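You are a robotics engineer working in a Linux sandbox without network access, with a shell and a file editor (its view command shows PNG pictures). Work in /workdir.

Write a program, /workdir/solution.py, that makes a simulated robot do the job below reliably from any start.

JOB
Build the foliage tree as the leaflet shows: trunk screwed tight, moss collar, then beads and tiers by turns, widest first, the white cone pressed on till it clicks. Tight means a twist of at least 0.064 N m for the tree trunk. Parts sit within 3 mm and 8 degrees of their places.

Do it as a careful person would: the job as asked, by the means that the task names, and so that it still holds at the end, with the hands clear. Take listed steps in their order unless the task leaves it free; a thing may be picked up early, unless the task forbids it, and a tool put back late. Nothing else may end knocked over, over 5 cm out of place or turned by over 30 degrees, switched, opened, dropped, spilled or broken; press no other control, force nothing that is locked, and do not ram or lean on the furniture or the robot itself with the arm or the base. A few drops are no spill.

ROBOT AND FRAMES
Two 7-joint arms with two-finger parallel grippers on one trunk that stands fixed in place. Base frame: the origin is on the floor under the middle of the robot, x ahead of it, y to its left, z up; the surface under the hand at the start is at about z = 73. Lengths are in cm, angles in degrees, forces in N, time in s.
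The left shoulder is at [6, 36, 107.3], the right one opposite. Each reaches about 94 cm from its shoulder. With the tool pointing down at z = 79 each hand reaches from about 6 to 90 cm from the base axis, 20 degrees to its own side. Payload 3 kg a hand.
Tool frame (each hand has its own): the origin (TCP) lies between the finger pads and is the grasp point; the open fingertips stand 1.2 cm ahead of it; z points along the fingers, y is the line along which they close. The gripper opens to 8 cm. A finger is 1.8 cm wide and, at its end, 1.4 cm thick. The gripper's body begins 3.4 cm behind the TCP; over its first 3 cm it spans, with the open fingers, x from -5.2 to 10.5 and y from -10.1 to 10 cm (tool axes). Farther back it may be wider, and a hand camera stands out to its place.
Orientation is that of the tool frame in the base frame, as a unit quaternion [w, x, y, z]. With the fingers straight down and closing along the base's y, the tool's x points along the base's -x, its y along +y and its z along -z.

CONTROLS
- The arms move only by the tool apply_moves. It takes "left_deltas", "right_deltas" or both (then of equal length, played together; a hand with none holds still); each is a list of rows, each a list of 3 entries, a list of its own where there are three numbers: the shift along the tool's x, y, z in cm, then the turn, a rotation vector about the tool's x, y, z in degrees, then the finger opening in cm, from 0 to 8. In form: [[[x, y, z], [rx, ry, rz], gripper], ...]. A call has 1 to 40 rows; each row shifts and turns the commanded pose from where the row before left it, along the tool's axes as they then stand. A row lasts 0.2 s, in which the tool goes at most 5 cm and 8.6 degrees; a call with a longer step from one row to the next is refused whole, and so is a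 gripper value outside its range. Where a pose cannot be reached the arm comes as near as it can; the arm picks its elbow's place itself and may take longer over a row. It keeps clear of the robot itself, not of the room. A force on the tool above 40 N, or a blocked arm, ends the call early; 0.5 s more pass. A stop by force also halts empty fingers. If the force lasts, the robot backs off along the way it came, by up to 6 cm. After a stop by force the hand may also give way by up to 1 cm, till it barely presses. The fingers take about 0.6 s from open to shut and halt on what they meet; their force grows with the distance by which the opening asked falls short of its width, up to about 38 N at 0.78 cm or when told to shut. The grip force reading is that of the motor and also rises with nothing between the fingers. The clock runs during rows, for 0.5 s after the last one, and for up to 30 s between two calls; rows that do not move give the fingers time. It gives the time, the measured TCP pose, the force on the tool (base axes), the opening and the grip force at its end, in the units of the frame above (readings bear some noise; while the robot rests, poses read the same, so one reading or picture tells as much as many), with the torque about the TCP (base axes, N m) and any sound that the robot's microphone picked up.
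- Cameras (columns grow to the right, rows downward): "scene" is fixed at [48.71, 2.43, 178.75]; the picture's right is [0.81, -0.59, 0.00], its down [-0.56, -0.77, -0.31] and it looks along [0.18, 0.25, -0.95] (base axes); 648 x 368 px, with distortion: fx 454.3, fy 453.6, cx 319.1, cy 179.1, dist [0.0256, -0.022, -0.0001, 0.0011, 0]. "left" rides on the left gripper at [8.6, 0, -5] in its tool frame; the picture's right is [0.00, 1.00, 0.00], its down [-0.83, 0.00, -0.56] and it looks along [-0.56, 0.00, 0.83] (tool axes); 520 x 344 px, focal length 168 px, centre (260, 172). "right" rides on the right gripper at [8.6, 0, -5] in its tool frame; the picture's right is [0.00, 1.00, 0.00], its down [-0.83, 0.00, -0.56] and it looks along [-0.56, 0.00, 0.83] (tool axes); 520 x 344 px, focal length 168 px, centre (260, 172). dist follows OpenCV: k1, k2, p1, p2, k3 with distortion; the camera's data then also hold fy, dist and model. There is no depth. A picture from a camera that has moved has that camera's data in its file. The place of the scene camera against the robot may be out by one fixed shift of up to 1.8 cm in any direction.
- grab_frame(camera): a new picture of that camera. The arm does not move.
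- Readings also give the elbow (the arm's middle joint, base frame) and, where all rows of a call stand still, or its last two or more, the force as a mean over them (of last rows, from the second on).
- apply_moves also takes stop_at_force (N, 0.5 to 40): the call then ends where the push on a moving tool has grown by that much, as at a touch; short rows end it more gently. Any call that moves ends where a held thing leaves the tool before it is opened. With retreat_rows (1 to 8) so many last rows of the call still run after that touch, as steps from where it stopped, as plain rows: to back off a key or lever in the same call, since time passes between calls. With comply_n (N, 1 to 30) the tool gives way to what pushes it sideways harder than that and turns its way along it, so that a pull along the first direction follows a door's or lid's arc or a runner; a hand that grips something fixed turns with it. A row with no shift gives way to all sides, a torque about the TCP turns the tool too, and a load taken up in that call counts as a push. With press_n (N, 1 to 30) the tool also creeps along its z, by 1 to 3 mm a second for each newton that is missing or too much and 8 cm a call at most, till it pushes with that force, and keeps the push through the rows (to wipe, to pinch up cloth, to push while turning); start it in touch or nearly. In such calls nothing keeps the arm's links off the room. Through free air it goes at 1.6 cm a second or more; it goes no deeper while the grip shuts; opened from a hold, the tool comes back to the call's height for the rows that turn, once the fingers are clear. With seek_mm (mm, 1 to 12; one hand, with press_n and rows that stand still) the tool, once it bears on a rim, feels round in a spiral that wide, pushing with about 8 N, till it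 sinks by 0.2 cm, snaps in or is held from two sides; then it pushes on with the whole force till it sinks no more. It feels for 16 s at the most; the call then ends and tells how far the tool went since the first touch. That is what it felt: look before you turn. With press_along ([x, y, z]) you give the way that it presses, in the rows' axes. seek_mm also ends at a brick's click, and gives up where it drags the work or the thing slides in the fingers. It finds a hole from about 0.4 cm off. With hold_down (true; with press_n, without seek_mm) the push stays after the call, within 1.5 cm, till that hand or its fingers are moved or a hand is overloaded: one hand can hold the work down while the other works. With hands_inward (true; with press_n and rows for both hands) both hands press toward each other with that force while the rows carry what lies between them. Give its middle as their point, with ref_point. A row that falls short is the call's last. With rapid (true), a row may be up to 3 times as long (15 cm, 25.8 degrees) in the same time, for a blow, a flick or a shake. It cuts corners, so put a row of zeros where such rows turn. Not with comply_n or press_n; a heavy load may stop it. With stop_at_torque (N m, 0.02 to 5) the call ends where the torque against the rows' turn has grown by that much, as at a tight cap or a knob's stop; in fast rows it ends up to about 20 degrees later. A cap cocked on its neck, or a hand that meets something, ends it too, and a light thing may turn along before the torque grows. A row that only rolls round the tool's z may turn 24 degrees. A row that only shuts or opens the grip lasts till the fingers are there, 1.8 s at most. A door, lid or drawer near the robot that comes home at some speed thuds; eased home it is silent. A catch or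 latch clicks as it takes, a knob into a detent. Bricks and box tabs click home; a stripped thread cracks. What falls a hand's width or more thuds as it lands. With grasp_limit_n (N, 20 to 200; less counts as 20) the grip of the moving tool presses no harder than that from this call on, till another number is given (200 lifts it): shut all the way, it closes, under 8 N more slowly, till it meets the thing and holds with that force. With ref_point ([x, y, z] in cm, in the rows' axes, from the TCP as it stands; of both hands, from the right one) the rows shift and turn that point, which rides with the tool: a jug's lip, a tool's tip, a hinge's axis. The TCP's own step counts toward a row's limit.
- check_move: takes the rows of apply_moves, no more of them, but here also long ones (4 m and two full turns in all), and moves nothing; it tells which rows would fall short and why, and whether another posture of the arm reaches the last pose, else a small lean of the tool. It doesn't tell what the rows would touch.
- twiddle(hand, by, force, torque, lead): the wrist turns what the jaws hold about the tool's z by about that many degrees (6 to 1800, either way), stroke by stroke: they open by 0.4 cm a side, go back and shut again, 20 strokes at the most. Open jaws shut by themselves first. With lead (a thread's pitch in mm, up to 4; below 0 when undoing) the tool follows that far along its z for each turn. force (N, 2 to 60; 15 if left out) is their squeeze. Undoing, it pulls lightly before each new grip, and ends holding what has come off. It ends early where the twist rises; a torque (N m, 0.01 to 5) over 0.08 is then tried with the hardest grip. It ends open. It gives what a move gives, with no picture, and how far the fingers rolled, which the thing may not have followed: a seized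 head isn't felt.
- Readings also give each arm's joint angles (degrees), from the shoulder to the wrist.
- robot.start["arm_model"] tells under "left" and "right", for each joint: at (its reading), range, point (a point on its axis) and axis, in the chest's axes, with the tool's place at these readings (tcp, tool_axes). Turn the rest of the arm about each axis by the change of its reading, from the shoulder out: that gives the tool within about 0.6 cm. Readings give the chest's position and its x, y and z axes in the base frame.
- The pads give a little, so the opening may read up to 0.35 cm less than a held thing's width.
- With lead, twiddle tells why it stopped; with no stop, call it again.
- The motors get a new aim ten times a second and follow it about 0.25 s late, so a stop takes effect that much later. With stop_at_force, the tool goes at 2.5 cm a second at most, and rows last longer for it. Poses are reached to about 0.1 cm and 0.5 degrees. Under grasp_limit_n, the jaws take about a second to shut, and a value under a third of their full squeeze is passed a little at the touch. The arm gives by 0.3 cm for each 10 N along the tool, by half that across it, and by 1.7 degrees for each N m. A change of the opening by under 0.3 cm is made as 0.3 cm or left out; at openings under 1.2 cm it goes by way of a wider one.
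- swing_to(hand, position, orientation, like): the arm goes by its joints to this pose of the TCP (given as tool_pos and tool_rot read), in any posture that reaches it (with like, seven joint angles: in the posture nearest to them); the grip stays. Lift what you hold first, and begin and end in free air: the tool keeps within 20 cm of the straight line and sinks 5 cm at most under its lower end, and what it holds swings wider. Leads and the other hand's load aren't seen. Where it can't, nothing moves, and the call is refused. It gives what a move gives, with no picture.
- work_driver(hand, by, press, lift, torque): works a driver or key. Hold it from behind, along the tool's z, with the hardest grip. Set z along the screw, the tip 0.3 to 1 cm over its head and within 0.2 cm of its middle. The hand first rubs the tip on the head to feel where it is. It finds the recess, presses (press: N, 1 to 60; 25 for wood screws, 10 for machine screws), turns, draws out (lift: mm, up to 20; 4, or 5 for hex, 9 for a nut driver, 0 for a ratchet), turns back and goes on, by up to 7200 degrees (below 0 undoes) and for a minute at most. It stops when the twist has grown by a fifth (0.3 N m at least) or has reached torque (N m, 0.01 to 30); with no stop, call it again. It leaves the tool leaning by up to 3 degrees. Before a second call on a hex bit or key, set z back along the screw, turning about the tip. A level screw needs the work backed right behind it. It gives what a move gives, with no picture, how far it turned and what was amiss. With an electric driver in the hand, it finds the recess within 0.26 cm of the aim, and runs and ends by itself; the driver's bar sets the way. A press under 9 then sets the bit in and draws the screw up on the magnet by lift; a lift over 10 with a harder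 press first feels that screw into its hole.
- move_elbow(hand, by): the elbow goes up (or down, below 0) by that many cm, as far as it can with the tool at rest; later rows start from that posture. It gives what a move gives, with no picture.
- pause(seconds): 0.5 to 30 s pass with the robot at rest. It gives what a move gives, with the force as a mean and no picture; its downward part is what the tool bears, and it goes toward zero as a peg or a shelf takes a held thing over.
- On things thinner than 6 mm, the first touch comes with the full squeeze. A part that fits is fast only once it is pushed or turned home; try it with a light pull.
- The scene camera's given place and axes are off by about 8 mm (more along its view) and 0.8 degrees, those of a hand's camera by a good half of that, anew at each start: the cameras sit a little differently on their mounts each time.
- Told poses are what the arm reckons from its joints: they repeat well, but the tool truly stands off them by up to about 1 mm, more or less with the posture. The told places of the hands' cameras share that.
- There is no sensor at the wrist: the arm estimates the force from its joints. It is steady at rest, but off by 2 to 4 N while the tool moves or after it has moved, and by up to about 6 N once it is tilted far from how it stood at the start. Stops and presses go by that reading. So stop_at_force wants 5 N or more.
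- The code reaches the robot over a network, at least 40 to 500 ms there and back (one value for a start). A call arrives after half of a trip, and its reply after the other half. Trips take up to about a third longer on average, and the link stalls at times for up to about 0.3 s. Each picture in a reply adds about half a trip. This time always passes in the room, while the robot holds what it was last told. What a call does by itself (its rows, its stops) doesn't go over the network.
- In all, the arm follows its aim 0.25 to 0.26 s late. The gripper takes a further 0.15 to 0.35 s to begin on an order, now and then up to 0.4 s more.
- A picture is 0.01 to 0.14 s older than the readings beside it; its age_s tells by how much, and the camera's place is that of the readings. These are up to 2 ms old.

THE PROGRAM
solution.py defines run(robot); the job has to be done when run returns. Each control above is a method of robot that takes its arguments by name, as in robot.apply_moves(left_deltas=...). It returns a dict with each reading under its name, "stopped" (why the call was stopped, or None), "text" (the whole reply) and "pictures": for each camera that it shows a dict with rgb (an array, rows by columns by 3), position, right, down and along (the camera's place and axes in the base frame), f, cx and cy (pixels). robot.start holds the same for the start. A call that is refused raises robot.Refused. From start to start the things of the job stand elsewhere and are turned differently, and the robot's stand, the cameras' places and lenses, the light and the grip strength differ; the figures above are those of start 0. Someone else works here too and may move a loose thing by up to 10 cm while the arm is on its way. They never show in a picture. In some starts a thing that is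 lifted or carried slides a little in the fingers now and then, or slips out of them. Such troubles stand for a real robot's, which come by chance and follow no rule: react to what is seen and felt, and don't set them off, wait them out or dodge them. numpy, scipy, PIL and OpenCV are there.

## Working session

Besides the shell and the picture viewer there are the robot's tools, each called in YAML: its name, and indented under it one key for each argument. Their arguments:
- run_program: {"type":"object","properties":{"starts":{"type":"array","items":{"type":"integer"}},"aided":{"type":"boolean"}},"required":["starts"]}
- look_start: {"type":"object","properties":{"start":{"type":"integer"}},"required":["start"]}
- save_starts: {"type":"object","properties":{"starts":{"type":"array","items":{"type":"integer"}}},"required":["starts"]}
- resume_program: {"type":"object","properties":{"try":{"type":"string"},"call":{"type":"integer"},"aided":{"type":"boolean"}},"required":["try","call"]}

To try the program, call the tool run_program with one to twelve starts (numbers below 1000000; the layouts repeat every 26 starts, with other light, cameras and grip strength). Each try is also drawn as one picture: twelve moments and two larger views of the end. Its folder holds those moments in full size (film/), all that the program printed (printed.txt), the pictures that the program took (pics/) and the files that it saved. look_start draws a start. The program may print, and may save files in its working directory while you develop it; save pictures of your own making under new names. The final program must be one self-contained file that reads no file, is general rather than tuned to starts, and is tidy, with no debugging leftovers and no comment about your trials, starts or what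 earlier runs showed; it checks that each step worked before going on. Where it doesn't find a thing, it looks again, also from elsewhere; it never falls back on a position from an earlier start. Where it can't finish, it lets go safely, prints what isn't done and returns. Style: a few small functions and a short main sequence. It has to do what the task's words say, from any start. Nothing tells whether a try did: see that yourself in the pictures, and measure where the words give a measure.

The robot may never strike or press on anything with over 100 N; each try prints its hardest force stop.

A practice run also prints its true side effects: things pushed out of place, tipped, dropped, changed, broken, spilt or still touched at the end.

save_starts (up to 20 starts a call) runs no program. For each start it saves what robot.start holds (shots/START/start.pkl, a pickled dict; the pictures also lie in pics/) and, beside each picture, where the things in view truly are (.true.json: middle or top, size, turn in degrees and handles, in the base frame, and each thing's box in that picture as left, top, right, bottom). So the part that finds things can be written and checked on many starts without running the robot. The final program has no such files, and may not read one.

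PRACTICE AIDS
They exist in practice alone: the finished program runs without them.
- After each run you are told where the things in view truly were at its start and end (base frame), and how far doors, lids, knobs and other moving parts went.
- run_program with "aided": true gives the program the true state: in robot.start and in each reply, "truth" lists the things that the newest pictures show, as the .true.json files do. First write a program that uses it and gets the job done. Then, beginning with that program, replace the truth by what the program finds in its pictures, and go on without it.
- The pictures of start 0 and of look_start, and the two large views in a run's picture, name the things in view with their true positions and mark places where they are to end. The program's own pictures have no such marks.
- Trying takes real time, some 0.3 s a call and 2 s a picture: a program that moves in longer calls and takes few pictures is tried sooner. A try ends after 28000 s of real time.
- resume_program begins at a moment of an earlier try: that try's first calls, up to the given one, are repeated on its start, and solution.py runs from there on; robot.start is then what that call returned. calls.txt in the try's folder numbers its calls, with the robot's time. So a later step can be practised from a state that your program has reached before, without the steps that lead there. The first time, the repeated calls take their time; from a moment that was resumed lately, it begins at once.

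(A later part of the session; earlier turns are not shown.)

```bash
cd /workdir; ls; wc -l src/*.py; cat src/a_head.py src/b_vision.py
```

```text
build.sh
dev
old
pics
runs
shots
solution.py
src
src_018
start0
  101 src/a_head.py
  150 src/b_vision.py
  165 src/c_motion.py
  500 src/d_job.py
   25 src/y_drops.py
  102 src/z_debug.py
 1043 total
"""Builds the foliage tree with the left arm, guided by that hand's camera. Lengths in cm, angles in degrees."""
from collections import namedtuple
from contextlib import suppress
from copy import copy
from itertools import islice, product

import cv2
import numpy as np
from scipy.optimize import least_squares
from scipy.spatial.transform import Rotation
from scipy.stats import qmc

UP = np.array([0.0, 0.0, 1.0])
LEVEL = np.eye(3)[:2]


class Setback(Exception):
    """A step that went wrong; a fresh look at the board may mend it."""


class OutOfReach(Setback):
    """The arm has no posture for what is wanted."""


def require(condition, complaint):
    if not condition:
        raise Setback(complaint)


def unit(vector):
    return vector / np.linalg.norm(vector)


def bearing(vector):
    return np.degrees(np.arctan2(vector[1], vector[0]))


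def compass(bearings):
    """Level unit vectors."""
    angles = np.radians(bearings)
    return np.stack([np.cos(angles), np.sin(angles), 0 * angles], -1)


def apart(a, b):
    """Distance seen from above."""
    return np.linalg.norm(a[..., :2] - b[..., :2], axis=-1)


# ------------------------------------------------------------------------------------------------------------ the kit

# All parts are round. rest: how high the foot (of a tier, its hub's) stands over the board; width: between the
# fingers; tips: the fingertips' level over the foot; profile: (radius, level) along the part's surface.
Kind = namedtuple("Kind", "name colours radius height rest width tips profile")


def drum(radius, height, bevel):
    return (0, 0), (radius - bevel, 0), (radius, bevel), (radius, height - bevel), (radius - bevel, height), (0, height)


def tier(name, colour, radius, rest):
    return Kind(name + " tier", (colour,), radius, 1.4, rest, 3.0, 0.8, ((1.4, 1.35), (0.86, 1.35), (0.86, 0.4)))


BASE = Kind("base", ("grey", "lime", "brown"), 5.6, 4.0, 0, 11.2, 0, ((0, 0), (4.45, 0), (5.7, 3.5), (5.4, 4), (0, 4)))
TRUNK = Kind("trunk", ("brown",), 0.8, 15.2, 0, 1.6, 11.4,
             ((0, 0), (0.76, 0), (0.76, 13.85), (0.62, 14), (0.36, 14), (0.36, 15.1), (0.26, 15.2), (0, 15.2)))
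TIP, FOOT = ((0.76, 11.5),) + TRUNK.profile[2:], ((0, 0), (0.66, 0), (0.76, 0.1), (0.76, 2))  # the trunk's ends
COLLAR = Kind("moss collar", ("lime",), 2.7, 1.0, 0, 5.4, 0.2, drum(2.7, 1.0, 0.17))
BEAD = Kind("bead", ("brown",), 1.3, 1.2, 0, 2.6, 0.2, drum(1.3, 1.2, 0.17))
TIERS = (tier("widest", "green", 7.5, 0.9), tier("wide", "teal", 6.4, 0.3), tier("middle", "green", 5.3, 0.9),
         tier("narrow", "teal", 4.3, 0.3), tier("narrowest", "green", 3.3, 0.8))
CROWN = TIERS[0]._replace(colours=("green", "teal", "brown"))
CONE = Kind("white cone", ("gold",), 1.05, 4.2, 0, 2.1, 0.2, ((0, 0), (0.9, 0), (1, 0.1), (1, 3.3), (0.6, 4.1), (0, 4.2)))
ORDER = (TRUNK, COLLAR) + tuple(kind for each in TIERS for kind in (BEAD, each)) + (CONE,)
TABLE = 73.0
BOARD, HOLDER, STUD, SHOULDER = 1.1, 3.0, 1.4, 14.0  # heights; the last is where the trunk narrows to a pin


class Part(namedtuple("Part", "kind ends")):
    """A part with the middles of its foot and top."""

    foot = property(lambda self: self.ends[0])
    middle = property(lambda self: self.ends.mean(0))
    axis = property(lambda self: unit(self.ends[1] - self.ends[0]))
    stands = property(lambda self: self.axis[2] > 0.7)

    @classmethod
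    def at(cls, kind, foot, axis=UP):
        return cls(kind, foot + np.outer([0, kind.height], axis))

    @classmethod
    def about(cls, kind, middle, axis):
        return cls.at(kind, middle - kind.height / 2 * axis, axis)


def columns(parts):
    """Upright cylinders (x, y, radius, top) that cover the parts. A tier's leaves lie lower than its hub."""
    return [(x, y, part.kind.radius, z - 0.6 * (part.kind.rest > 0) + part.kind.radius * (not part.stands))
            for part in parts for x, y, z in np.linspace(*part.ends[::-1], 1 if part.stands else 8)]


# ------------------------------------------------------------------------------------------------------------- vision

# Tones (see View) less that of the board's wood.
COLOURS = {"wood": (0, 0, 0.02), "shade": (0.06, 0.05, -0.3), "table": (1.05, 0.49, -0.16), "lime": (1, -0.4, -0.03),
           "green": (0.8, 0, -0.32), "teal": (1.5, 0.2, -0.12), "grey": (0.36, 0.22, -0.08),
           "brown": (-0.35, 0, -0.42), "gold": (-0.45, -0.5, -0.26)}
WOOD = np.array([-0.36, -0.28, 2.58])
PITCH = 0.25
SCATTER = np.r_[np.zeros((1, 5)), 2 * qmc.Halton(5, scramble=False).random(1500) - 1]


class View:
    """A picture of the hand camera, as tones (greenness, blueness, brightness), with the tool pose it was taken at."""

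    def __init__(self, picture, pos, rot, mount):
        red, green, blue = np.log(cv2.GaussianBlur(picture["rgb"].astype(np.float32), (0, 0), 0.6) + 12).T
        self.tone = np.ascontiguousarray(np.array([3 * (green - red), blue - green, green / 2]).T)
        self.focal, self.centre = picture["f"], np.array([picture["cx"], picture["cy"]]) - 0.5
        self.pos, self.rot = pos, rot
        self.remount(mount)
        self.open = np.ones(self.tone.shape[:2], np.float32)
        self.open[int(self.project(pos + rot @ [1.3, 0, 1.6])[1]):] = 0  # the fingers

    def remount(self, mount):
        """Set the camera's place and turn (a rotation vector) in the tool frame."""
        self.eye, self.axes = self.pos + self.rot @ mount[:3], self.rot @ Rotation.from_rotvec(mount[3:]).as_matrix()

    def project(self, points):
        seen = (points - self.eye) @ self.axes
        return (self.focal * seen[..., :2] / seen[..., 2:].clip(0.1) + self.centre).astype(np.float32)

    def read(self, image, points):
        return cv2.remap(image, self.project(points), None, cv2.INTER_LINEAR)

    def without(self, hidden, floor):
        """The same view, blind to the columns given."""
        view = copy(self)
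        view.open = self.open.copy()
        for x, y, radius, top in hidden:
            rims = np.concatenate([[x, y, z] + (radius + 0.5) * compass(np.arange(0, 360, 24)) for z in (floor, top)])
            cv2.fillConvexPoly(view.open, cv2.convexHull(self.project(rims).astype(np.int32)), 0)
        return view

    def name_colours(self, wood):
        self.colour = np.argmin([np.sum((self.tone - wood - tone) ** 2, 2) for tone in COLOURS.values()], 0)

    def shows(self, colours):
        return np.isin(self.colour, [list(COLOURS).index(name) for name in colours]) * self.open


def chart(middle, reach, level):
    """A level grid of points."""
    x, y = np.meshgrid(*(np.arange(m - r, m + r, PITCH) for m, r in zip(middle[:2], reach)))
    return np.dstack([x, y, np.full_like(x, level)])


def likeness(views, kind, grid, span=0.0, heading=0.0):
    """For each grid point: the share of the kind's colours on a disc (drawn out by span), less that around it."""
    radius = max(0.92 * kind.radius, 0.8)
    x, y = (chart((0, 0), [span + radius + 2] * 2, 0)[1:, 1:, :2] @ compass([heading, heading + 90])[:, :2].T).T
    out = np.hypot((np.abs(x) - span).clip(0), y).T - radius
    seen = sum(view.read(view.open, grid) for view in views)
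    share = sum(view.read(view.shows(kind.colours), grid) for view in views) / np.maximum(seen, min(2, len(views)))
    inside, around = out < 0, (out > 0.3) & (out < 1.6)
    return cv2.filter2D(share, -1, inside / inside.sum() - around / around.sum())


def rim_colour(views, part, wood):
    """The colour that shows beside the trunk where the part should be."""
    radius, level, sides = (0.95, 0.6, np.arange(0, 51, 10)) if part.kind is CONE else (1.05, 0.9, np.arange(30, 81, 10))
    rims = (part.foot + level * UP + radius * compass(bearing(view.eye - part.foot) + np.array([sides, -sides])) for view in views)
    tone = np.median([view.read(view.tone, rim) for view, rim in zip(views, rims)], (0, 1, 2)) - wood
    return min(("grey", "lime", "green", "brown", "gold"), key=lambda name: np.linalg.norm(tone - COLOURS[name]))


def strokes(part, eye):
    """The part's outline as seen from eye, in short strokes: offsets from its axis, levels (0 to 1) and weights."""
    height = (eye - part.foot) @ part.axis
    out = eye - part.foot - height * part.axis
    profile, along = np.array(part.kind.profile, float), np.linspace(0, 1, 7)
    rise = np.diff(profile, axis=0)
    # A band of the surface faces the eye where swing * cos(angle) + lift > 0.
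    swing, lift = rise[:, 1] * np.linalg.norm(out), -rise[:, 0] * (height - profile[:-1, 1]) - rise[:, 1] * profile[:-1, 0]
    lines, weights = [], []
    for i, (radius, level) in enumerate(profile[:-1]):
        for angle in (np.arange(8 if i else 0)[:, None] + along) * np.pi / 4:
            before, after = swing[i - 1:i + 1, None] * np.cos(angle[1:] - np.pi / 48) + lift[i - 1:i + 1, None] > 0
            lines.append(np.broadcast_arrays(radius, level, angle))
            weights.append(((before | after) if part.kind in TIERS else (before ^ after)) * radius * np.pi / 4)
        pieces = int(1 + np.hypot(*rise[i]) / 2) if swing[i] > abs(lift[i]) else 0
        for share in (np.arange(pieces)[:, None] + along) / max(pieces, 1):
            for side in (-1, 1):
                lines.append([*(profile[i] + share[:, None] * rise[i]).T, np.full(7, side * np.arccos(-lift[i] / swing[i]))])
                weights.append(np.full(6, np.hypot(*rise[i]) / pieces))
    shown = np.sum(weights, 1) > 0
    radius, level, angle = np.array(lines)[shown].transpose(1, 0, 2)[..., None]
    offsets = radius * (np.cos(angle) * unit(out) + np.sin(angle) * np.cross(part.axis, unit(out)))
    return offsets, level / part.kind.height, np.array(weights)[shown] / np.sum(weights)


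def contrast(view, part, tries, gap):
    """How strongly the tone changes across the outline, with the part's ends at each of the tries."""
    offsets, levels, weights = strokes(part, view.eye)
    run = np.diff(view.project(part.foot + levels * (part.ends[1] - part.foot) + offsets), axis=1).reshape(-1, 2)
    across = np.float32(gap * run[:, ::-1] * [1, -1] / (np.linalg.norm(run, axis=1, keepdims=True) + 1e-6))
    offsets, levels = ((a[:, 1:] + a[:, :-1]).reshape(-1, a.shape[2]) / 2 for a in (offsets, levels))
    pixels = view.project(tries[:, :1] + levels * (tries[:, 1:] - tries[:, :1]) + offsets)
    one, other = (cv2.remap(view.tone, pixels + side * across, None, cv2.INTER_LINEAR, borderMode=cv2.BORDER_REPLICATE)
                  for side in (1, -1))
    step = (one - other).reshape(len(tries), *weights.shape, 3)
    step *= weights[..., None] / np.sqrt(np.linalg.norm(step, axis=3, keepdims=True) + 1e-3)
    return np.linalg.norm(step.sum(2), axis=2).sum(1)


def fit(views, part, shifts=(), tilt=0.0, pivot=0.5, profile=None):
    """Shift and tilt (by up to that slope) the part till its outline lies on the views' edges. Returns it with a score."""
    kind, across = part.kind, np.linalg.svd([part.axis])[2][1:]
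    ways = np.array([np.outer([1, 1], way) for way in shifts]
                    + [np.outer([-pivot, 1 - pivot], tilt * kind.height * way) for way in across if tilt])
    part = Part(kind._replace(profile=profile or kind.profile), part.ends)
    for spread, gap, count in ((1, 2.2, 300 * len(ways)), (0.3, 1.5, 400), (0.1, 1.5, 200), (0.03, 1.5, 200)):
        tries = part.ends + spread * np.tensordot(SCATTER[:count, :len(ways)], ways, 1)
        score = np.mean([contrast(view, part, tries, gap) for view in views], 0)
        part = Part(part.kind, tries[score.argmax()])
    return Part.about(kind, part.middle, part.axis), score.max()


def solve_mount(views, target, mount):
    """The camera's true mount, from views of one part whose level is known, and how far the views disagree."""
    told = mount
    for reach in (1.2, 0.3, 0.15):
        seen = []
        for view in views:
            found, score = fit([view], target, [*(reach * LEVEL), reach / 2 * unit(view.eye - target.foot)])
            require(score > 0.4, f"the {target.kind.name} has gone from its place")
            seen.append((found.middle - view.eye) @ view.axes)

        def misfit(guess):
            for view in views:
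                view.remount(guess[:6])
            due = np.array([(np.r_[guess[6:], target.middle[2]] - view.eye) @ view.axes for view in views])
            range_due, range_seen = (np.linalg.norm(points, axis=1, keepdims=True) for points in (due, seen))
            return np.r_[np.ravel(due / range_due - seen / range_seen) / 0.002, np.log(range_due / range_seen)[:, 0] / 0.01,
                         (guess[:6] - told) / np.repeat([0.5, 0.008], 3)]

        best = least_squares(misfit, np.r_[mount, target.foot[:2]], loss="soft_l1").x
        mount, target, worst = best[:6], Part.at(target.kind, np.r_[best[6:], target.foot[2]]), np.abs(misfit(best)).max()
    return mount, worst
```

```bash
cd /workdir; cat src/c_motion.py
```

```text
# ------------------------------------------------------------------------------------------------------------- motion

# Balls that cover the arm. Forearm: along it from the wrist, sideways, radius. Hand: tool x, y, z, radius.
FOREARM = np.array([(0, 0, 5.6), (0, 4, 5.6), (0, 7.5, 5.6), (-5, 9.5, 3.5), (-9, 9, 3.5), (-13, 8.5, 3.5),
                    (-18, 5, 5), (-22, 0, 6), (-28, 0, 6), (-34, 0, 6)], float)
HAND = np.array([(0, 0, -24.5, 4.8), (0, 0, -20.7, 5), (0, 0, -16, 4.8), (0, 0, -13.5, 4.8), (0, 6.5, -13.5, 2.5),
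                 (9.6, 0, -6.6, 2.2), (6, 0, -8.2, 1.5)]
                + [(0, y, z, r) for y in (-8, -5, -2, 2, 5, 8) for z, r in ((-5.7, 2.6), (-8, 3.2))])
YAWS = np.arange(-180, 180, 12.0)

# One of several tool poses offered: which, the room it leaves, the pose, and the joint angles high above it.
Stance = namedtuple("Stance", "index room pos rot posture")


def attitude(yaw, lean):
    """Tool axes for fingers down, the camera on the side yaw + 180, the hand leaning away from the camera's side."""
    angles = np.stack(np.broadcast_arrays(yaw, lean), -1)
    return Rotation.from_euler("ZY", angles, degrees=True).as_matrix() @ np.diag([-1.0, 1.0, -1.0])


def tip_drop(rot):
    """How far the lowest edge of the fingertips lies under the TCP."""
    return 1.2 * np.abs(rot[..., 2, 2]) + 0.9 * np.abs(rot[..., 2, 0])


class Arm:
    """One arm: its readings, its kinematics and its moves in the base frame."""

    pos = property(lambda self: np.array(self.state[self.side + "_tool_pos"]))
    rot = property(lambda self: Rotation.from_quat(np.roll(self.state[self.side + "_tool_rot"], -1)).as_matrix())
    gap = property(lambda self: self.state[self.side + "_finger_gap"])
    joints = property(lambda self: np.array(self.state[self.side + "_joint angles"]))

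    def __init__(self, robot, side):
        self.robot, self.side, self.state, self.opening, self.snapped = robot, side, robot.start, 8.0, False
        model, camera = robot.start["arm_model"][side], robot.start["pictures"][side]
        chest, axes = np.array(robot.start["chest position"]), np.array(robot.start["chest axes"])
        self.pivots, self.tcp0 = np.array(model["point"]) @ axes + chest, np.array(model["tcp"]) @ axes + chest
        self.axes0, self.rot0 = np.array(model["axis"]) @ axes, (np.array(model["tool_axes"]) @ axes).T
        self.joints0, self.limits = np.array(model["at"]), np.array(model["range"])
        self.shoulder = self.pivots[1]
        turn = Rotation.from_matrix(self.rot.T @ np.transpose([camera[axis] for axis in ("right", "down", "along")]))
        self.mount = np.r_[(camera["position"] - self.pos) @ self.rot, turn.as_rotvec()]

    def forward(self, joints):
        """Joint pivots and axes, TCP and tool axes for many postures."""
        rot, shift, pivots, axes = np.tile(np.eye(3), (len(joints), 1, 1)), 0.0, [], []
        for pivot, axis, angle in zip(self.pivots, self.axes0, np.radians(joints - self.joints0).T):
            pivots.append(rot @ pivot + shift)
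            axes.append(rot @ axis)
            rot = rot @ Rotation.from_rotvec(angle[:, None] * axis).as_matrix()
            shift = pivots[-1] - rot @ pivot
        return np.stack(pivots, 1), np.stack(axes, 1), rot @ self.tcp0 + shift, rot @ self.rot0

    def inverse(self, pos, rot, joints):
        """Postures near 'joints' for many poses, and how far each stays from the joint limits."""
        joints, mid = joints.copy(), self.limits[6].mean()
        for _ in range(16):
            pivots, axes, at, turned = self.forward(joints)
            miss = np.c_[(pos - at) / 20, Rotation.from_matrix(rot @ turned.swapaxes(1, 2)).as_rotvec()]
            jac = np.concatenate([np.cross(axes, at[:, None] - pivots) / 20, axes], 2)
            step = (jac @ np.linalg.solve(jac.swapaxes(1, 2) @ jac + 0.002 * np.eye(6), miss[..., None]))[..., 0]
            joints += np.degrees(step / np.maximum(1, 2 * np.abs(step).max(1, keepdims=True)))
            joints[:, 3] = joints[:, 3].clip(30, 170)
            joints[:, 6] = (joints[:, 6] - mid + 180) % 360 - 180 + mid
        spare = np.minimum(joints - self.limits[:, 0], self.limits[:, 1] - joints).min(1)
        spare = np.minimum(spare, 1.5 * (joints[:, 3] - 33))
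        return joints, np.where(np.linalg.norm(miss, axis=1) < 0.005, spare, -99)

    def clearance(self, joints, opening, things, floor, wall):
        """The least gap between the arm and the things (as columns), the floor and the wall (a plane)."""
        pivots, axes, pos, rot = self.forward(joints)
        along = axes[:, 4] * np.sign(np.sum(axes[:, 4] * (pivots[:, 4] - pivots[:, 3]), 1))[:, None]
        fingers = [(0, s * (opening / 2 + y), z, r) for s in (-1, 1) for y, z, r in ((0.7, 0, 1), (1.6, -2.2, 1.2))]
        hand, things = np.r_[HAND, fingers], np.array(things)
        balls = np.concatenate([pivots[:, None, 4] + FOREARM[:, :2] @ np.stack([along, -axes[:, 5]], 1),
                                pos[:, None] + hand[:, :3] @ rot.swapaxes(1, 2)], 1)
        out, over = apart(balls[:, :, None], things) - things[:, 2], balls[:, :, None, 2] - things[:, 3]
        gap = (np.hypot(out.clip(0), over.clip(0)) + np.maximum(out, over).clip(None, 0)).min(2)
        gap[:, :-4] = np.minimum(gap[:, :-4], balls[:, :-4, 2] - floor + 1)
        gap = np.minimum(gap, balls @ wall[:3] + wall[3]) - np.r_[FOREARM[:, 2], hand[:, 3]]
        return np.minimum(gap[:, :-4].min(1), 1 + 3 * gap[:, -4:].min(1))  # the fingers need less room

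    def plan(self, places, rots, cost, high, opening, *room):
        """The tool poses that the arm can come down to from the level 'high', as stances, best first."""
        index, elbow = np.repeat(np.arange(len(rots)), 3), np.tile([-35, 0, 35], len(rots))
        pos, rot, sense = places[index], rots[index], self.axes0[0, 2]
        heading, seed = bearing((pos - self.shoulder).T), np.tile([0.0, 45, 0, 90, 0, 40, 0], (len(index), 1))
        seed[:, 0], seed[:, 2] = sense * heading - 0.7 * elbow, elbow
        seed[:, 6] = sense * (heading + 90 - bearing(rot[:, :, 1].T))
        low, spare_low = self.inverse(pos, rot, seed)
        above, spare = self.inverse(np.c_[pos[:, :2], np.full(len(pos), high)], rot, low)
        spare, gap = np.minimum(spare, spare_low), self.clearance(low, opening, *room)
        score = (np.minimum(gap, 3) + 0.1 * np.minimum(gap, 5) + 0.04 * np.minimum(spare, 25) - cost[index]
                 - 0.008 * np.abs(low[:, 2]) - 0.001 * np.abs(above - self.joints).max(1))
        return [Stance(index[i], gap[i], pos[i], rot[i], above[i]) for i in np.argsort(-score) if spare[i] > 8 and gap[i] > 0.4]

    def call(self, control, **arguments):
        """Use one of the robot's controls. Returns why it stopped, or None."""
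        self.state = getattr(self.robot, control)(**arguments)
        self.snapped |= "snap" in self.state["text"]
        return self.state["stopped"]

    def rows(self, rows, **options):
        return self.call("apply_moves", **{self.side + "_deltas": rows}, **options)

    def move(self, pos, rot=None, step=3.5, **options):
        """Go straight to a pose, 'step' cm a row. Returns why it stopped short, or None."""
        start, shift = self.rot, pos - self.pos
        turn = Rotation.from_matrix(start.T @ (start if rot is None else rot)).as_rotvec()
        n = int(max(1, np.ceil(np.linalg.norm(shift) / step), np.ceil(np.degrees(np.linalg.norm(turn)) / 7)))
        rows = [[((start @ Rotation.from_rotvec(turn * i / n).as_matrix()).T @ shift / n).tolist(),
                 np.degrees(turn / n).tolist(), float(self.opening)] for i in range(n)]
        return next(filter(None, (self.rows(rows[i:i + 40], **options) for i in range(0, n, 40))), None)

    def go(self, pos, rot=None):
        """A move among the things, which ends at any touch."""
        require(not self.move(pos, rot, stop_at_force=12), self.state["stopped"])

    def rise(self, level):
        require(self.pos[2] > level - 1 or not self.move(np.r_[self.pos[:2], level]), self.state["stopped"])

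    def feel(self, drop, step=0.25, force=6):
        """Go down slowly till the hand or its load touches."""
        return self.move(self.pos - drop * UP, step=step, stop_at_force=force)

    def rest(self):
        self.call("pause", seconds=0.5)

    def settle(self, pos, rot, point=np.zeros(3)):
        """Bring a point of the tool to pos as exactly as the arm can."""
        for turn in (rot, None):
            self.go(pos - (self.rot if turn is None else turn) @ point, turn)
            self.rest()
            if apart(self.pos + self.rot @ point, pos) < 0.07:
                break

    def swing(self, stances, high):
        """Go over, at the level 'high', to the first of the stances that there is a way to. Returns that one, or None."""
        for stance in islice(stances, 20):
            self.rise(high)
            with suppress(self.robot.Refused):
                stopped = self.call("swing_to", hand=self.side, position=[*stance.pos[:2].tolist(), float(high)], like=stance.posture.tolist(),
                                    orientation=np.roll(Rotation.from_matrix(stance.rot).as_quat(), 1).tolist())
                require(not stopped, stopped)
                return stance

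    def park(self, high):
        """Rise to the level 'high' and draw back toward the shoulder."""
        self.move(np.r_[self.pos[:2], max(high, self.pos[2])])
        self.move(self.shoulder + [38, np.copysign(6, self.shoulder[1]), 1])

    def grip(self, opening):
        self.opening = min(opening, 8)
        self.rows([[[0, 0, 0], [0, 0, 0], float(self.opening)]])

    def look(self):
        self.rest()
        return View(self.robot.grab_frame(camera=self.side)["pictures"][self.side], self.pos, self.rot, self.mount)

    def look_from(self, pos, rot):
        self.go(pos, rot)
        return self.look()
```

```bash
cd /workdir; sed -n 1,260p src/d_job.py
```

```text
# ------------------------------------------------------------------------------------------------------------ the job

AROUND = np.r_[[0 * UP], 0.16 * compass(np.arange(0, 360, 60)), 0.32 * compass(np.arange(0, 360, 40))]


def grips(part):
    """The TCP places and tool axes that hold the part, and a cost for each."""
    kind = part.kind
    if part.stands:
        choices, sink = (YAWS, np.arange(-10, 41, 10), [kind.tips]), 0
    else:
        along = np.arange(kind.tips + 1.4, kind.tips / 3, -1.5)
        choices, sink = (bearing(part.axis) + np.array([0, 180]), np.arange(-30, 51, 10), along), min(kind.radius - 0.2, 0.8)
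    yaw, lean, along = (each.ravel() for each in np.meshgrid(*choices))
    rots = attitude(yaw, lean)
    cost = 0.025 * np.abs(lean - (0 if kind is TRUNK else 15)) - 0.05 * along + 3 * np.abs(rots[:, :, 1] @ part.axis)
    return part.foot + np.outer(along, part.axis) + np.outer(tip_drop(rots) - sink, UP), rots, cost


def in_tool(part, pos, rot):
    return Part(part.kind, (part.ends - pos) @ rot)


def trimmed(other, part):
    """A tier that the part lies on or against is in the fingers' way only as far out as that."""
    radius = np.clip(apart(other.foot, part.middle) - 0.8, 1.5, other.kind.radius)
    return Part(other.kind._replace(radius=radius), other.ends) if other.kind in TIERS else other


def best(findings):
    """Of findings that end in a score, the best one."""
    return max(findings, key=lambda finding: finding[-1])


class Job:
    """What is known of the board and the parts, and the steps of the work."""

    high = property(lambda self: self.floor + 29)
    shoulder = property(lambda self: self.floor + BASE.height + SHOULDER)
    pin = property(lambda self: self.floor + BASE.height + TRUNK.height)
    seat = property(lambda self: self.tree(self.done + 1)[-1])
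    load = property(lambda self: Part(self.held.kind, self.arm.pos + self.held.ends @ self.arm.rot.T))
    holding = property(lambda self: self.held is not None and self.arm.gap > 0.6 * self.held.kind.width)

    def __init__(self, robot):
        self.robot, self.arm, self.idle = robot, Arm(robot, "left"), Arm(robot, "right")
        self.done, self.tries, self.setbacks = 0, 0, 0  # parts on the tree; rounds since the last; setbacks in a row
        self.home, self.floor, self.wall, self.ahead = self.arm.shoulder, TABLE + BOARD, np.array([0, 0, 0, 99]), np.array([1.0, 0, 0])
        self.middle = self.half = self.wood = self.base = self.held = self.source = self.taken = None
        self.views, self.loose, self.holder, self.tried, self.calibrated, self.fumbled = [], [], [], [], False, False

    def tree(self, count):
        """The base and the first 'count' parts at their places."""
        parts, level = [Part.at(BASE, np.r_[self.base, self.floor])], self.floor + BASE.height
        for kind in ORDER[:count]:
            parts.append(Part.at(kind, np.r_[self.base, level]))
            level += kind.height * (kind is not TRUNK)
        return parts

    def others(self, part=None):
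        return [other for other in self.loose if other is not part] + self.tree(self.done)

    def plan(self, places, rots, cost, opening, things):
        room = [(0, 0, 0, 0)] + self.holder + columns(things)
        return self.arm.plan(np.broadcast_to(places, (len(rots), 3)), rots, cost, self.high, opening, room, self.floor, self.wall)

    # Looking

    def look_down(self, aim):
        rots = attitude(YAWS, 30)
        stances = self.plan(np.r_[aim[:2], self.high] - 14 * self.ahead, rots, -8 * rots[:, :, 2] @ self.ahead, 8, [])
        require(self.arm.swing(stances, self.high), "the arm can't get to where it would look from")
        return self.arm.look()

    def look_closely(self, point):
        """Two views of a point, from its left and right and from as low as the things allow."""
        for rise, lean in product(range(0, 24, 4), (15, 35)):
            rots = attitude(YAWS, lean)
            sweep = [self.plan(point + rise * UP + rots @ [0, side, -4], rots, -8 * rots[:, :, 2] @ self.ahead, 8, self.others())
                     for side in (-4, 0, 4)]
            clear = set.intersection(*({stance.index for stance in stances if stance.room > 1.5} for stances in sweep))
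            stance = self.arm.swing((stance for stance in sweep[0] if stance.index in clear and stance.room > 1.5), self.high)
            if stance:
                return [self.arm.look_from(stance.pos + side * stance.rot[:, 1], stance.rot) for side in (0, 8)]
        raise OutOfReach("the arm can't get to where it would look from")

    def find_board(self):
        """The board is the largest patch of light wood; the leaflet stands behind it and leans back."""
        for aim in self.home + [(66, -10, 0), (66, -45, 0), (60, 25, 0)]:
            for _ in range(3):
                view, grid = self.look_down(aim), chart(aim, (40, 60), self.floor)
                tone = view.read(view.tone, grid)
                warm = (tone @ [1, 2, 0] < 0.1) & (tone[..., 2] > 2.3) & (view.read(view.open, grid) > 0.9)
                patches = cv2.connectedComponents(cv2.morphologyEx(np.uint8(warm), cv2.MORPH_OPEN, np.ones((5, 5))))[1]
                wood = (np.linalg.norm((tone - WOOD) * [1, 1, 0.3], axis=2) < 0.33) & (patches > 0)
                patch = patches == np.bincount(patches[wood], minlength=1).argmax()
                if np.sum(patch & wood) * PITCH ** 2 < 300:
                    break
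                corners = cv2.boxPoints(cv2.minAreaRect(np.float32(grid[patch][:, :2])))
                short, long = sorted(np.diff(corners[:3], axis=0), key=np.linalg.norm)
                self.middle, self.half = np.r_[corners.mean(0), 0], np.linalg.norm([short, long], axis=1) / 2
                unclipped = tone[patch] @ [-1 / 3, 0, 2] <= max(5.55, np.percentile(tone[patch] @ [-1 / 3, 0, 2], 20))
                self.ahead, self.wood = np.r_[unit(short) * np.sign(short[0]), 0], np.median(tone[patch][unclipped], 0)
                if apart(aim, self.middle) < 4:
                    normal = 0.45 * UP - 0.89 * self.ahead
                    self.wall = np.r_[normal, -normal @ (self.middle + (self.half[0] + 2) * self.ahead + (self.floor - 1) * UP)]
                    return
                aim = self.middle
        self.middle = None
        raise Setback("the board is not in sight")

    def margin(self, points):
        """How far inside the board's edge the points lie."""
        return np.min(self.half - np.abs((points - self.middle) @ np.c_[self.ahead, np.cross(UP, self.ahead)]), -1)

    def resting(self, kind, place, axis=UP):
        """A part that stands or lies on the board, or on the table beside it."""
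        level = self.floor - BOARD * (self.margin(place) < 0) + (kind.rest + kind.height / 2 if axis[2] else kind.radius)
        return Part.about(kind, np.r_[place[:2], level], axis)

    def spot(self, kind, levels, hidden=(), near=None, span=0.0, heading=0.0):
        """The likeliest place for a thing of this kind in the overhead views, and its likeness there."""
        views = [view.without(hidden, self.floor) for view in self.views]
        grid = chart(self.middle, np.abs(np.c_[self.ahead, np.cross(UP, self.ahead)][:2]) @ self.half + 12, self.floor)
        score = np.mean([likeness(views, kind, grid + level * UP, span, heading) for level in levels], 0)
        on_table = -likeness(views, kind._replace(colours={"table", "wood", "gold"} - set(kind.colours)), grid, span, heading)
        score = np.where(self.margin(grid) > 0, score, np.minimum(score, on_table) - 0.1)
        score -= sum(apart(grid, other.foot) < other.kind.radius + 0.7 for other in self.loose if (other.kind in TIERS) == (kind in TIERS))
        score -= near is not None and apart(grid, near) > 11
        return grid.reshape(-1, 3)[score.argmax()], score.max()

    def survey(self):
        """Look over the whole board, after a setback from elsewhere, for the tree and the parts that are still loose."""
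        shift, spread = ((0, 0.55), (3, 0.4), (-4, 0.7))[self.setbacks % 3]
        middle, along = self.middle + shift * self.ahead, spread * self.half[1] * np.cross(UP, self.ahead)
        self.views, self.loose = [self.look_down(middle + side * along) for side in (0, 1, -1)], []
        for view in self.views:
            view.name_colours(self.wood)
        crown, level = (CROWN, 6.5) if TIERS[0] in ORDER[:self.done] else (BASE, 3.7)
        foot, score = self.spot(crown, [level], near=self.base)
        require(score > 0.4, "the tree's base is not in sight")
        if not self.done or apart(foot, self.base) > 1.5:
            self.base = foot[:2]
        if not self.done:
            self.find_trunk()
        hidden = columns(self.others()) + self.holder
        for kind in sorted(ORDER[max(1, self.done):], key=lambda kind: -kind.radius):
            foot, score = self.spot(kind, [1.2 if kind in TIERS else 0.7], hidden)
            if score > (0.2 if kind is CONE and self.margin(foot) > 0 else 0.33):
                self.loose.append(self.resting(kind, foot))
                hidden += [(*foot[:2], 0.8, self.floor + 2)] * (kind in TIERS)
            elif kind not in TIERS:
                self.find_stray(kind)

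    def find_trunk(self):
        """The trunk stands in its holder or on the base, or else it lies somewhere."""
        foot = self.spot(TRUNK, range(5, 15))[0]
        trunk, score = fit(self.views, Part.at(TRUNK, foot + (BASE.height + 0.3) * UP * (apart(foot, self.base) < BASE.radius)), 1.5 * LEVEL)
        if score < 0.55:
            heading, middle, _ = best((heading, *self.spot(TRUNK, [1, 2.5], span=7, heading=heading)) for heading in range(0, 180, 10))
            trunk, score = best([(trunk, score), fit(self.views, Part.about(TRUNK, middle + 2 * UP, compass(heading)), 1.5 * np.eye(3), 0.3)])
        require(score > 0.4, "the trunk is not in sight")
        if trunk.stands and not self.holder:
            self.holder = [(*foot[:2], 3, self.floor + HOLDER)]
        self.loose.append(trunk)

    def find_stray(self, kind):
        """Seek a small part on top of other things; the cone by its gold and its white end in turn."""
        hidden = columns(self.tree(self.done)[1:2] + [part for part in self.loose if part.kind in (kind, TRUNK)]) + self.holder
        look, levels = kind, np.arange(0, self.seat.foot[2] - self.floor + 1.5)
        if kind is CONE and self.setbacks % 2:
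            look, levels = kind._replace(colours=("grey",)), levels[:3]
        level, foot, score = best((level, *self.spot(look, [level], hidden, self.base if level > 3 else None)) for level in levels)
        if score > 0.3:
            self.loose.append(Part.at(kind, foot + (level - 0.7) * UP))

    def leans(self, part):
        """Whether a loose part may rest on some other thing."""
        things = np.array(self.holder + columns(self.others(part)))
        return not part.stands if part.kind is TRUNK else any(apart(things, part.middle) < things[:, 2] + part.kind.radius + 0.2)

    def examine(self, part):
        """Single out a loose part, and see from close by how it stands or lies."""
        kind, guesses, self.loose = part.kind, [], [other for other in self.loose if other is not part]
        views, flat = self.look_closely(part.ends[1] if part.stands else part.middle + 6 * UP), not self.leans(part)
        found, score = fit(views, part, 1.2 * LEVEL, profile=TIP if kind is TRUNK and flat else None)
        if not part.stands:
            guesses = [part, Part(kind, part.ends[::-1])]
        elif kind is not TRUNK and (score < 0.55 or not flat):
            axes = compass(bearing(self.home - part.foot) + np.arange(-75, {BEAD: 90, CONE: 270}.get(kind, -75), 30))
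            guesses = [part] + [Part.at(kind, part.foot + kind.radius * UP - back * axis, axis)
                                for axis in axes for back in np.arange(0.6, kind.height, 2.3)]
        fits = [fit(views, guess, np.diag([1, 1, 1.6]), 0.35 * (kind.height > 2 or not guess.stands)) for guess in guesses]
        found, score = best((found, score + 0.05 * found.stands) for found, score in [(found, score + 0.03 * flat)] + fits)
        require(score > 0.42, f"the {kind.name} has gone from its place")
        resting = self.resting(kind, found.middle, UP if found.stands else compass(bearing(found.axis)))
        return resting if np.abs(resting.ends - found.ends)[:, 2].max() < 0.7 else found

    def calibrate(self):
        """Feel the board's level beside the collar, and find the camera's mount from views of it from two sides."""
        collar = next((part for part in self.loose if part.kind is COLLAR), None)
        require(collar, "the moss collar is not in sight")
        things = [Part(part.kind._replace(radius=part.kind.radius + 5 * (part.kind is TRUNK)), part.ends) for part in self.others(collar)]
        collar = fit(self.views, collar, [*(1.5 * LEVEL), 3 * UP])[0]
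        places, rots, _ = grips(collar)
        stances = self.plan(places, rots, 3 * np.abs(rots[:, 2, 0]), 8, things)
        views = []
        for _ in range(2):
            stance = self.arm.swing((each for each in stances if not views or each.rot[:, 1] @ views[0].rot[:, 1] < -0.9), self.high)
            require(stance, "there is no room to look round the moss collar")
            for side, rise in ((0, 16), (-5, 7), (5, 7), (0, 3)):
                views.append(self.arm.look_from(stance.pos + side * stance.rot[:, 1] + rise * UP, stance.rot))
        require(self.arm.feel(5, step=0.15), "the fingers did not find the board")
        self.arm.rest()
        floor = self.arm.pos[2] - tip_drop(self.arm.rot)
        self.arm.rise(self.arm.pos[2] + 5)
        mount, worst = solve_mount(views, Part.at(COLLAR, np.r_[collar.foot[:2], floor]), self.arm.mount)
        require(worst < 6, "the views of the moss collar disagree")
        self.arm.mount, self.floor, self.calibrated = mount, floor, True

    def sight_trunk(self, views):
        """Measure where the trunk stands; False if it isn't about where it was."""
        covered = self.seat.foot[2] > self.shoulder - 3
        tip, score = fit(views, self.tree(1)[1], 1.2 * LEVEL, profile=((0.76, 13.4),) + TIP[1:] if covered else TIP)
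        if score > 0.45:
            self.base = tip.foot[:2]
        return score > 0.45

    def inspect(self):
        """Look at the tree, and count the next part as done if it is home."""
        seat, cone = self.seat, ORDER[self.done] is CONE
        views = self.look_closely(np.r_[self.base, self.pin + 4 * cone])
        if self.arm.snapped if cone else self.sight_trunk(views):
            self.done += rim_colour(views, self.seat, self.wood) == ("green" if seat.kind in TIERS else seat.kind.colours[0])

    # Handling

    def deliveries(self, held, rot, goal, things):
        """The stances that bring a part, taken with the tool axes rot, to its goal."""
        heading = bearing(rot @ held.axis)
        axis, yaws = (UP, YAWS) if goal.stands else (compass(heading), bearing(goal.axis) - heading + np.array([-20, 0, 20]))
        turns = Rotation.from_rotvec(np.outer(yaws, UP), degrees=True) * Rotation.align_vectors(axis, rot @ held.axis)[0]
        rots = turns.as_matrix() @ rot
        return self.plan(goal.foot - rots @ held.foot, rots, np.zeros(len(rots)), held.kind.width + 1.2, things)

    def choose(self, part, goal, things):
        """The stances in which to take the part so that it can be brought to its goal; those tried in vain come late."""
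        (places, rots, cost), serves = grips(part), {}
        cost += sum(1.5 * np.prod(np.sum(rots * rot, 1), 1) ** 4 for rot in self.tried)
        for stance in self.plan(places, rots, cost, part.kind.width + 1.6, [trimmed(other, part) for other in self.others()]):
            held = in_tool(part, stance.pos, stance.rot)
            hold = tuple(held.ends.round(1).ravel())
            if hold not in serves:
                serves[hold] = self.deliveries(held, stance.rot, goal, things)
            if serves[hold]:
                yield stance

    def take(self, part, goal, things):
        """Look at the part once more from just above it, and grip it. False if no grip would get it to its goal."""
        arm, kind, tall = self.arm, part.kind, part.kind is TRUNK and part.stands
```

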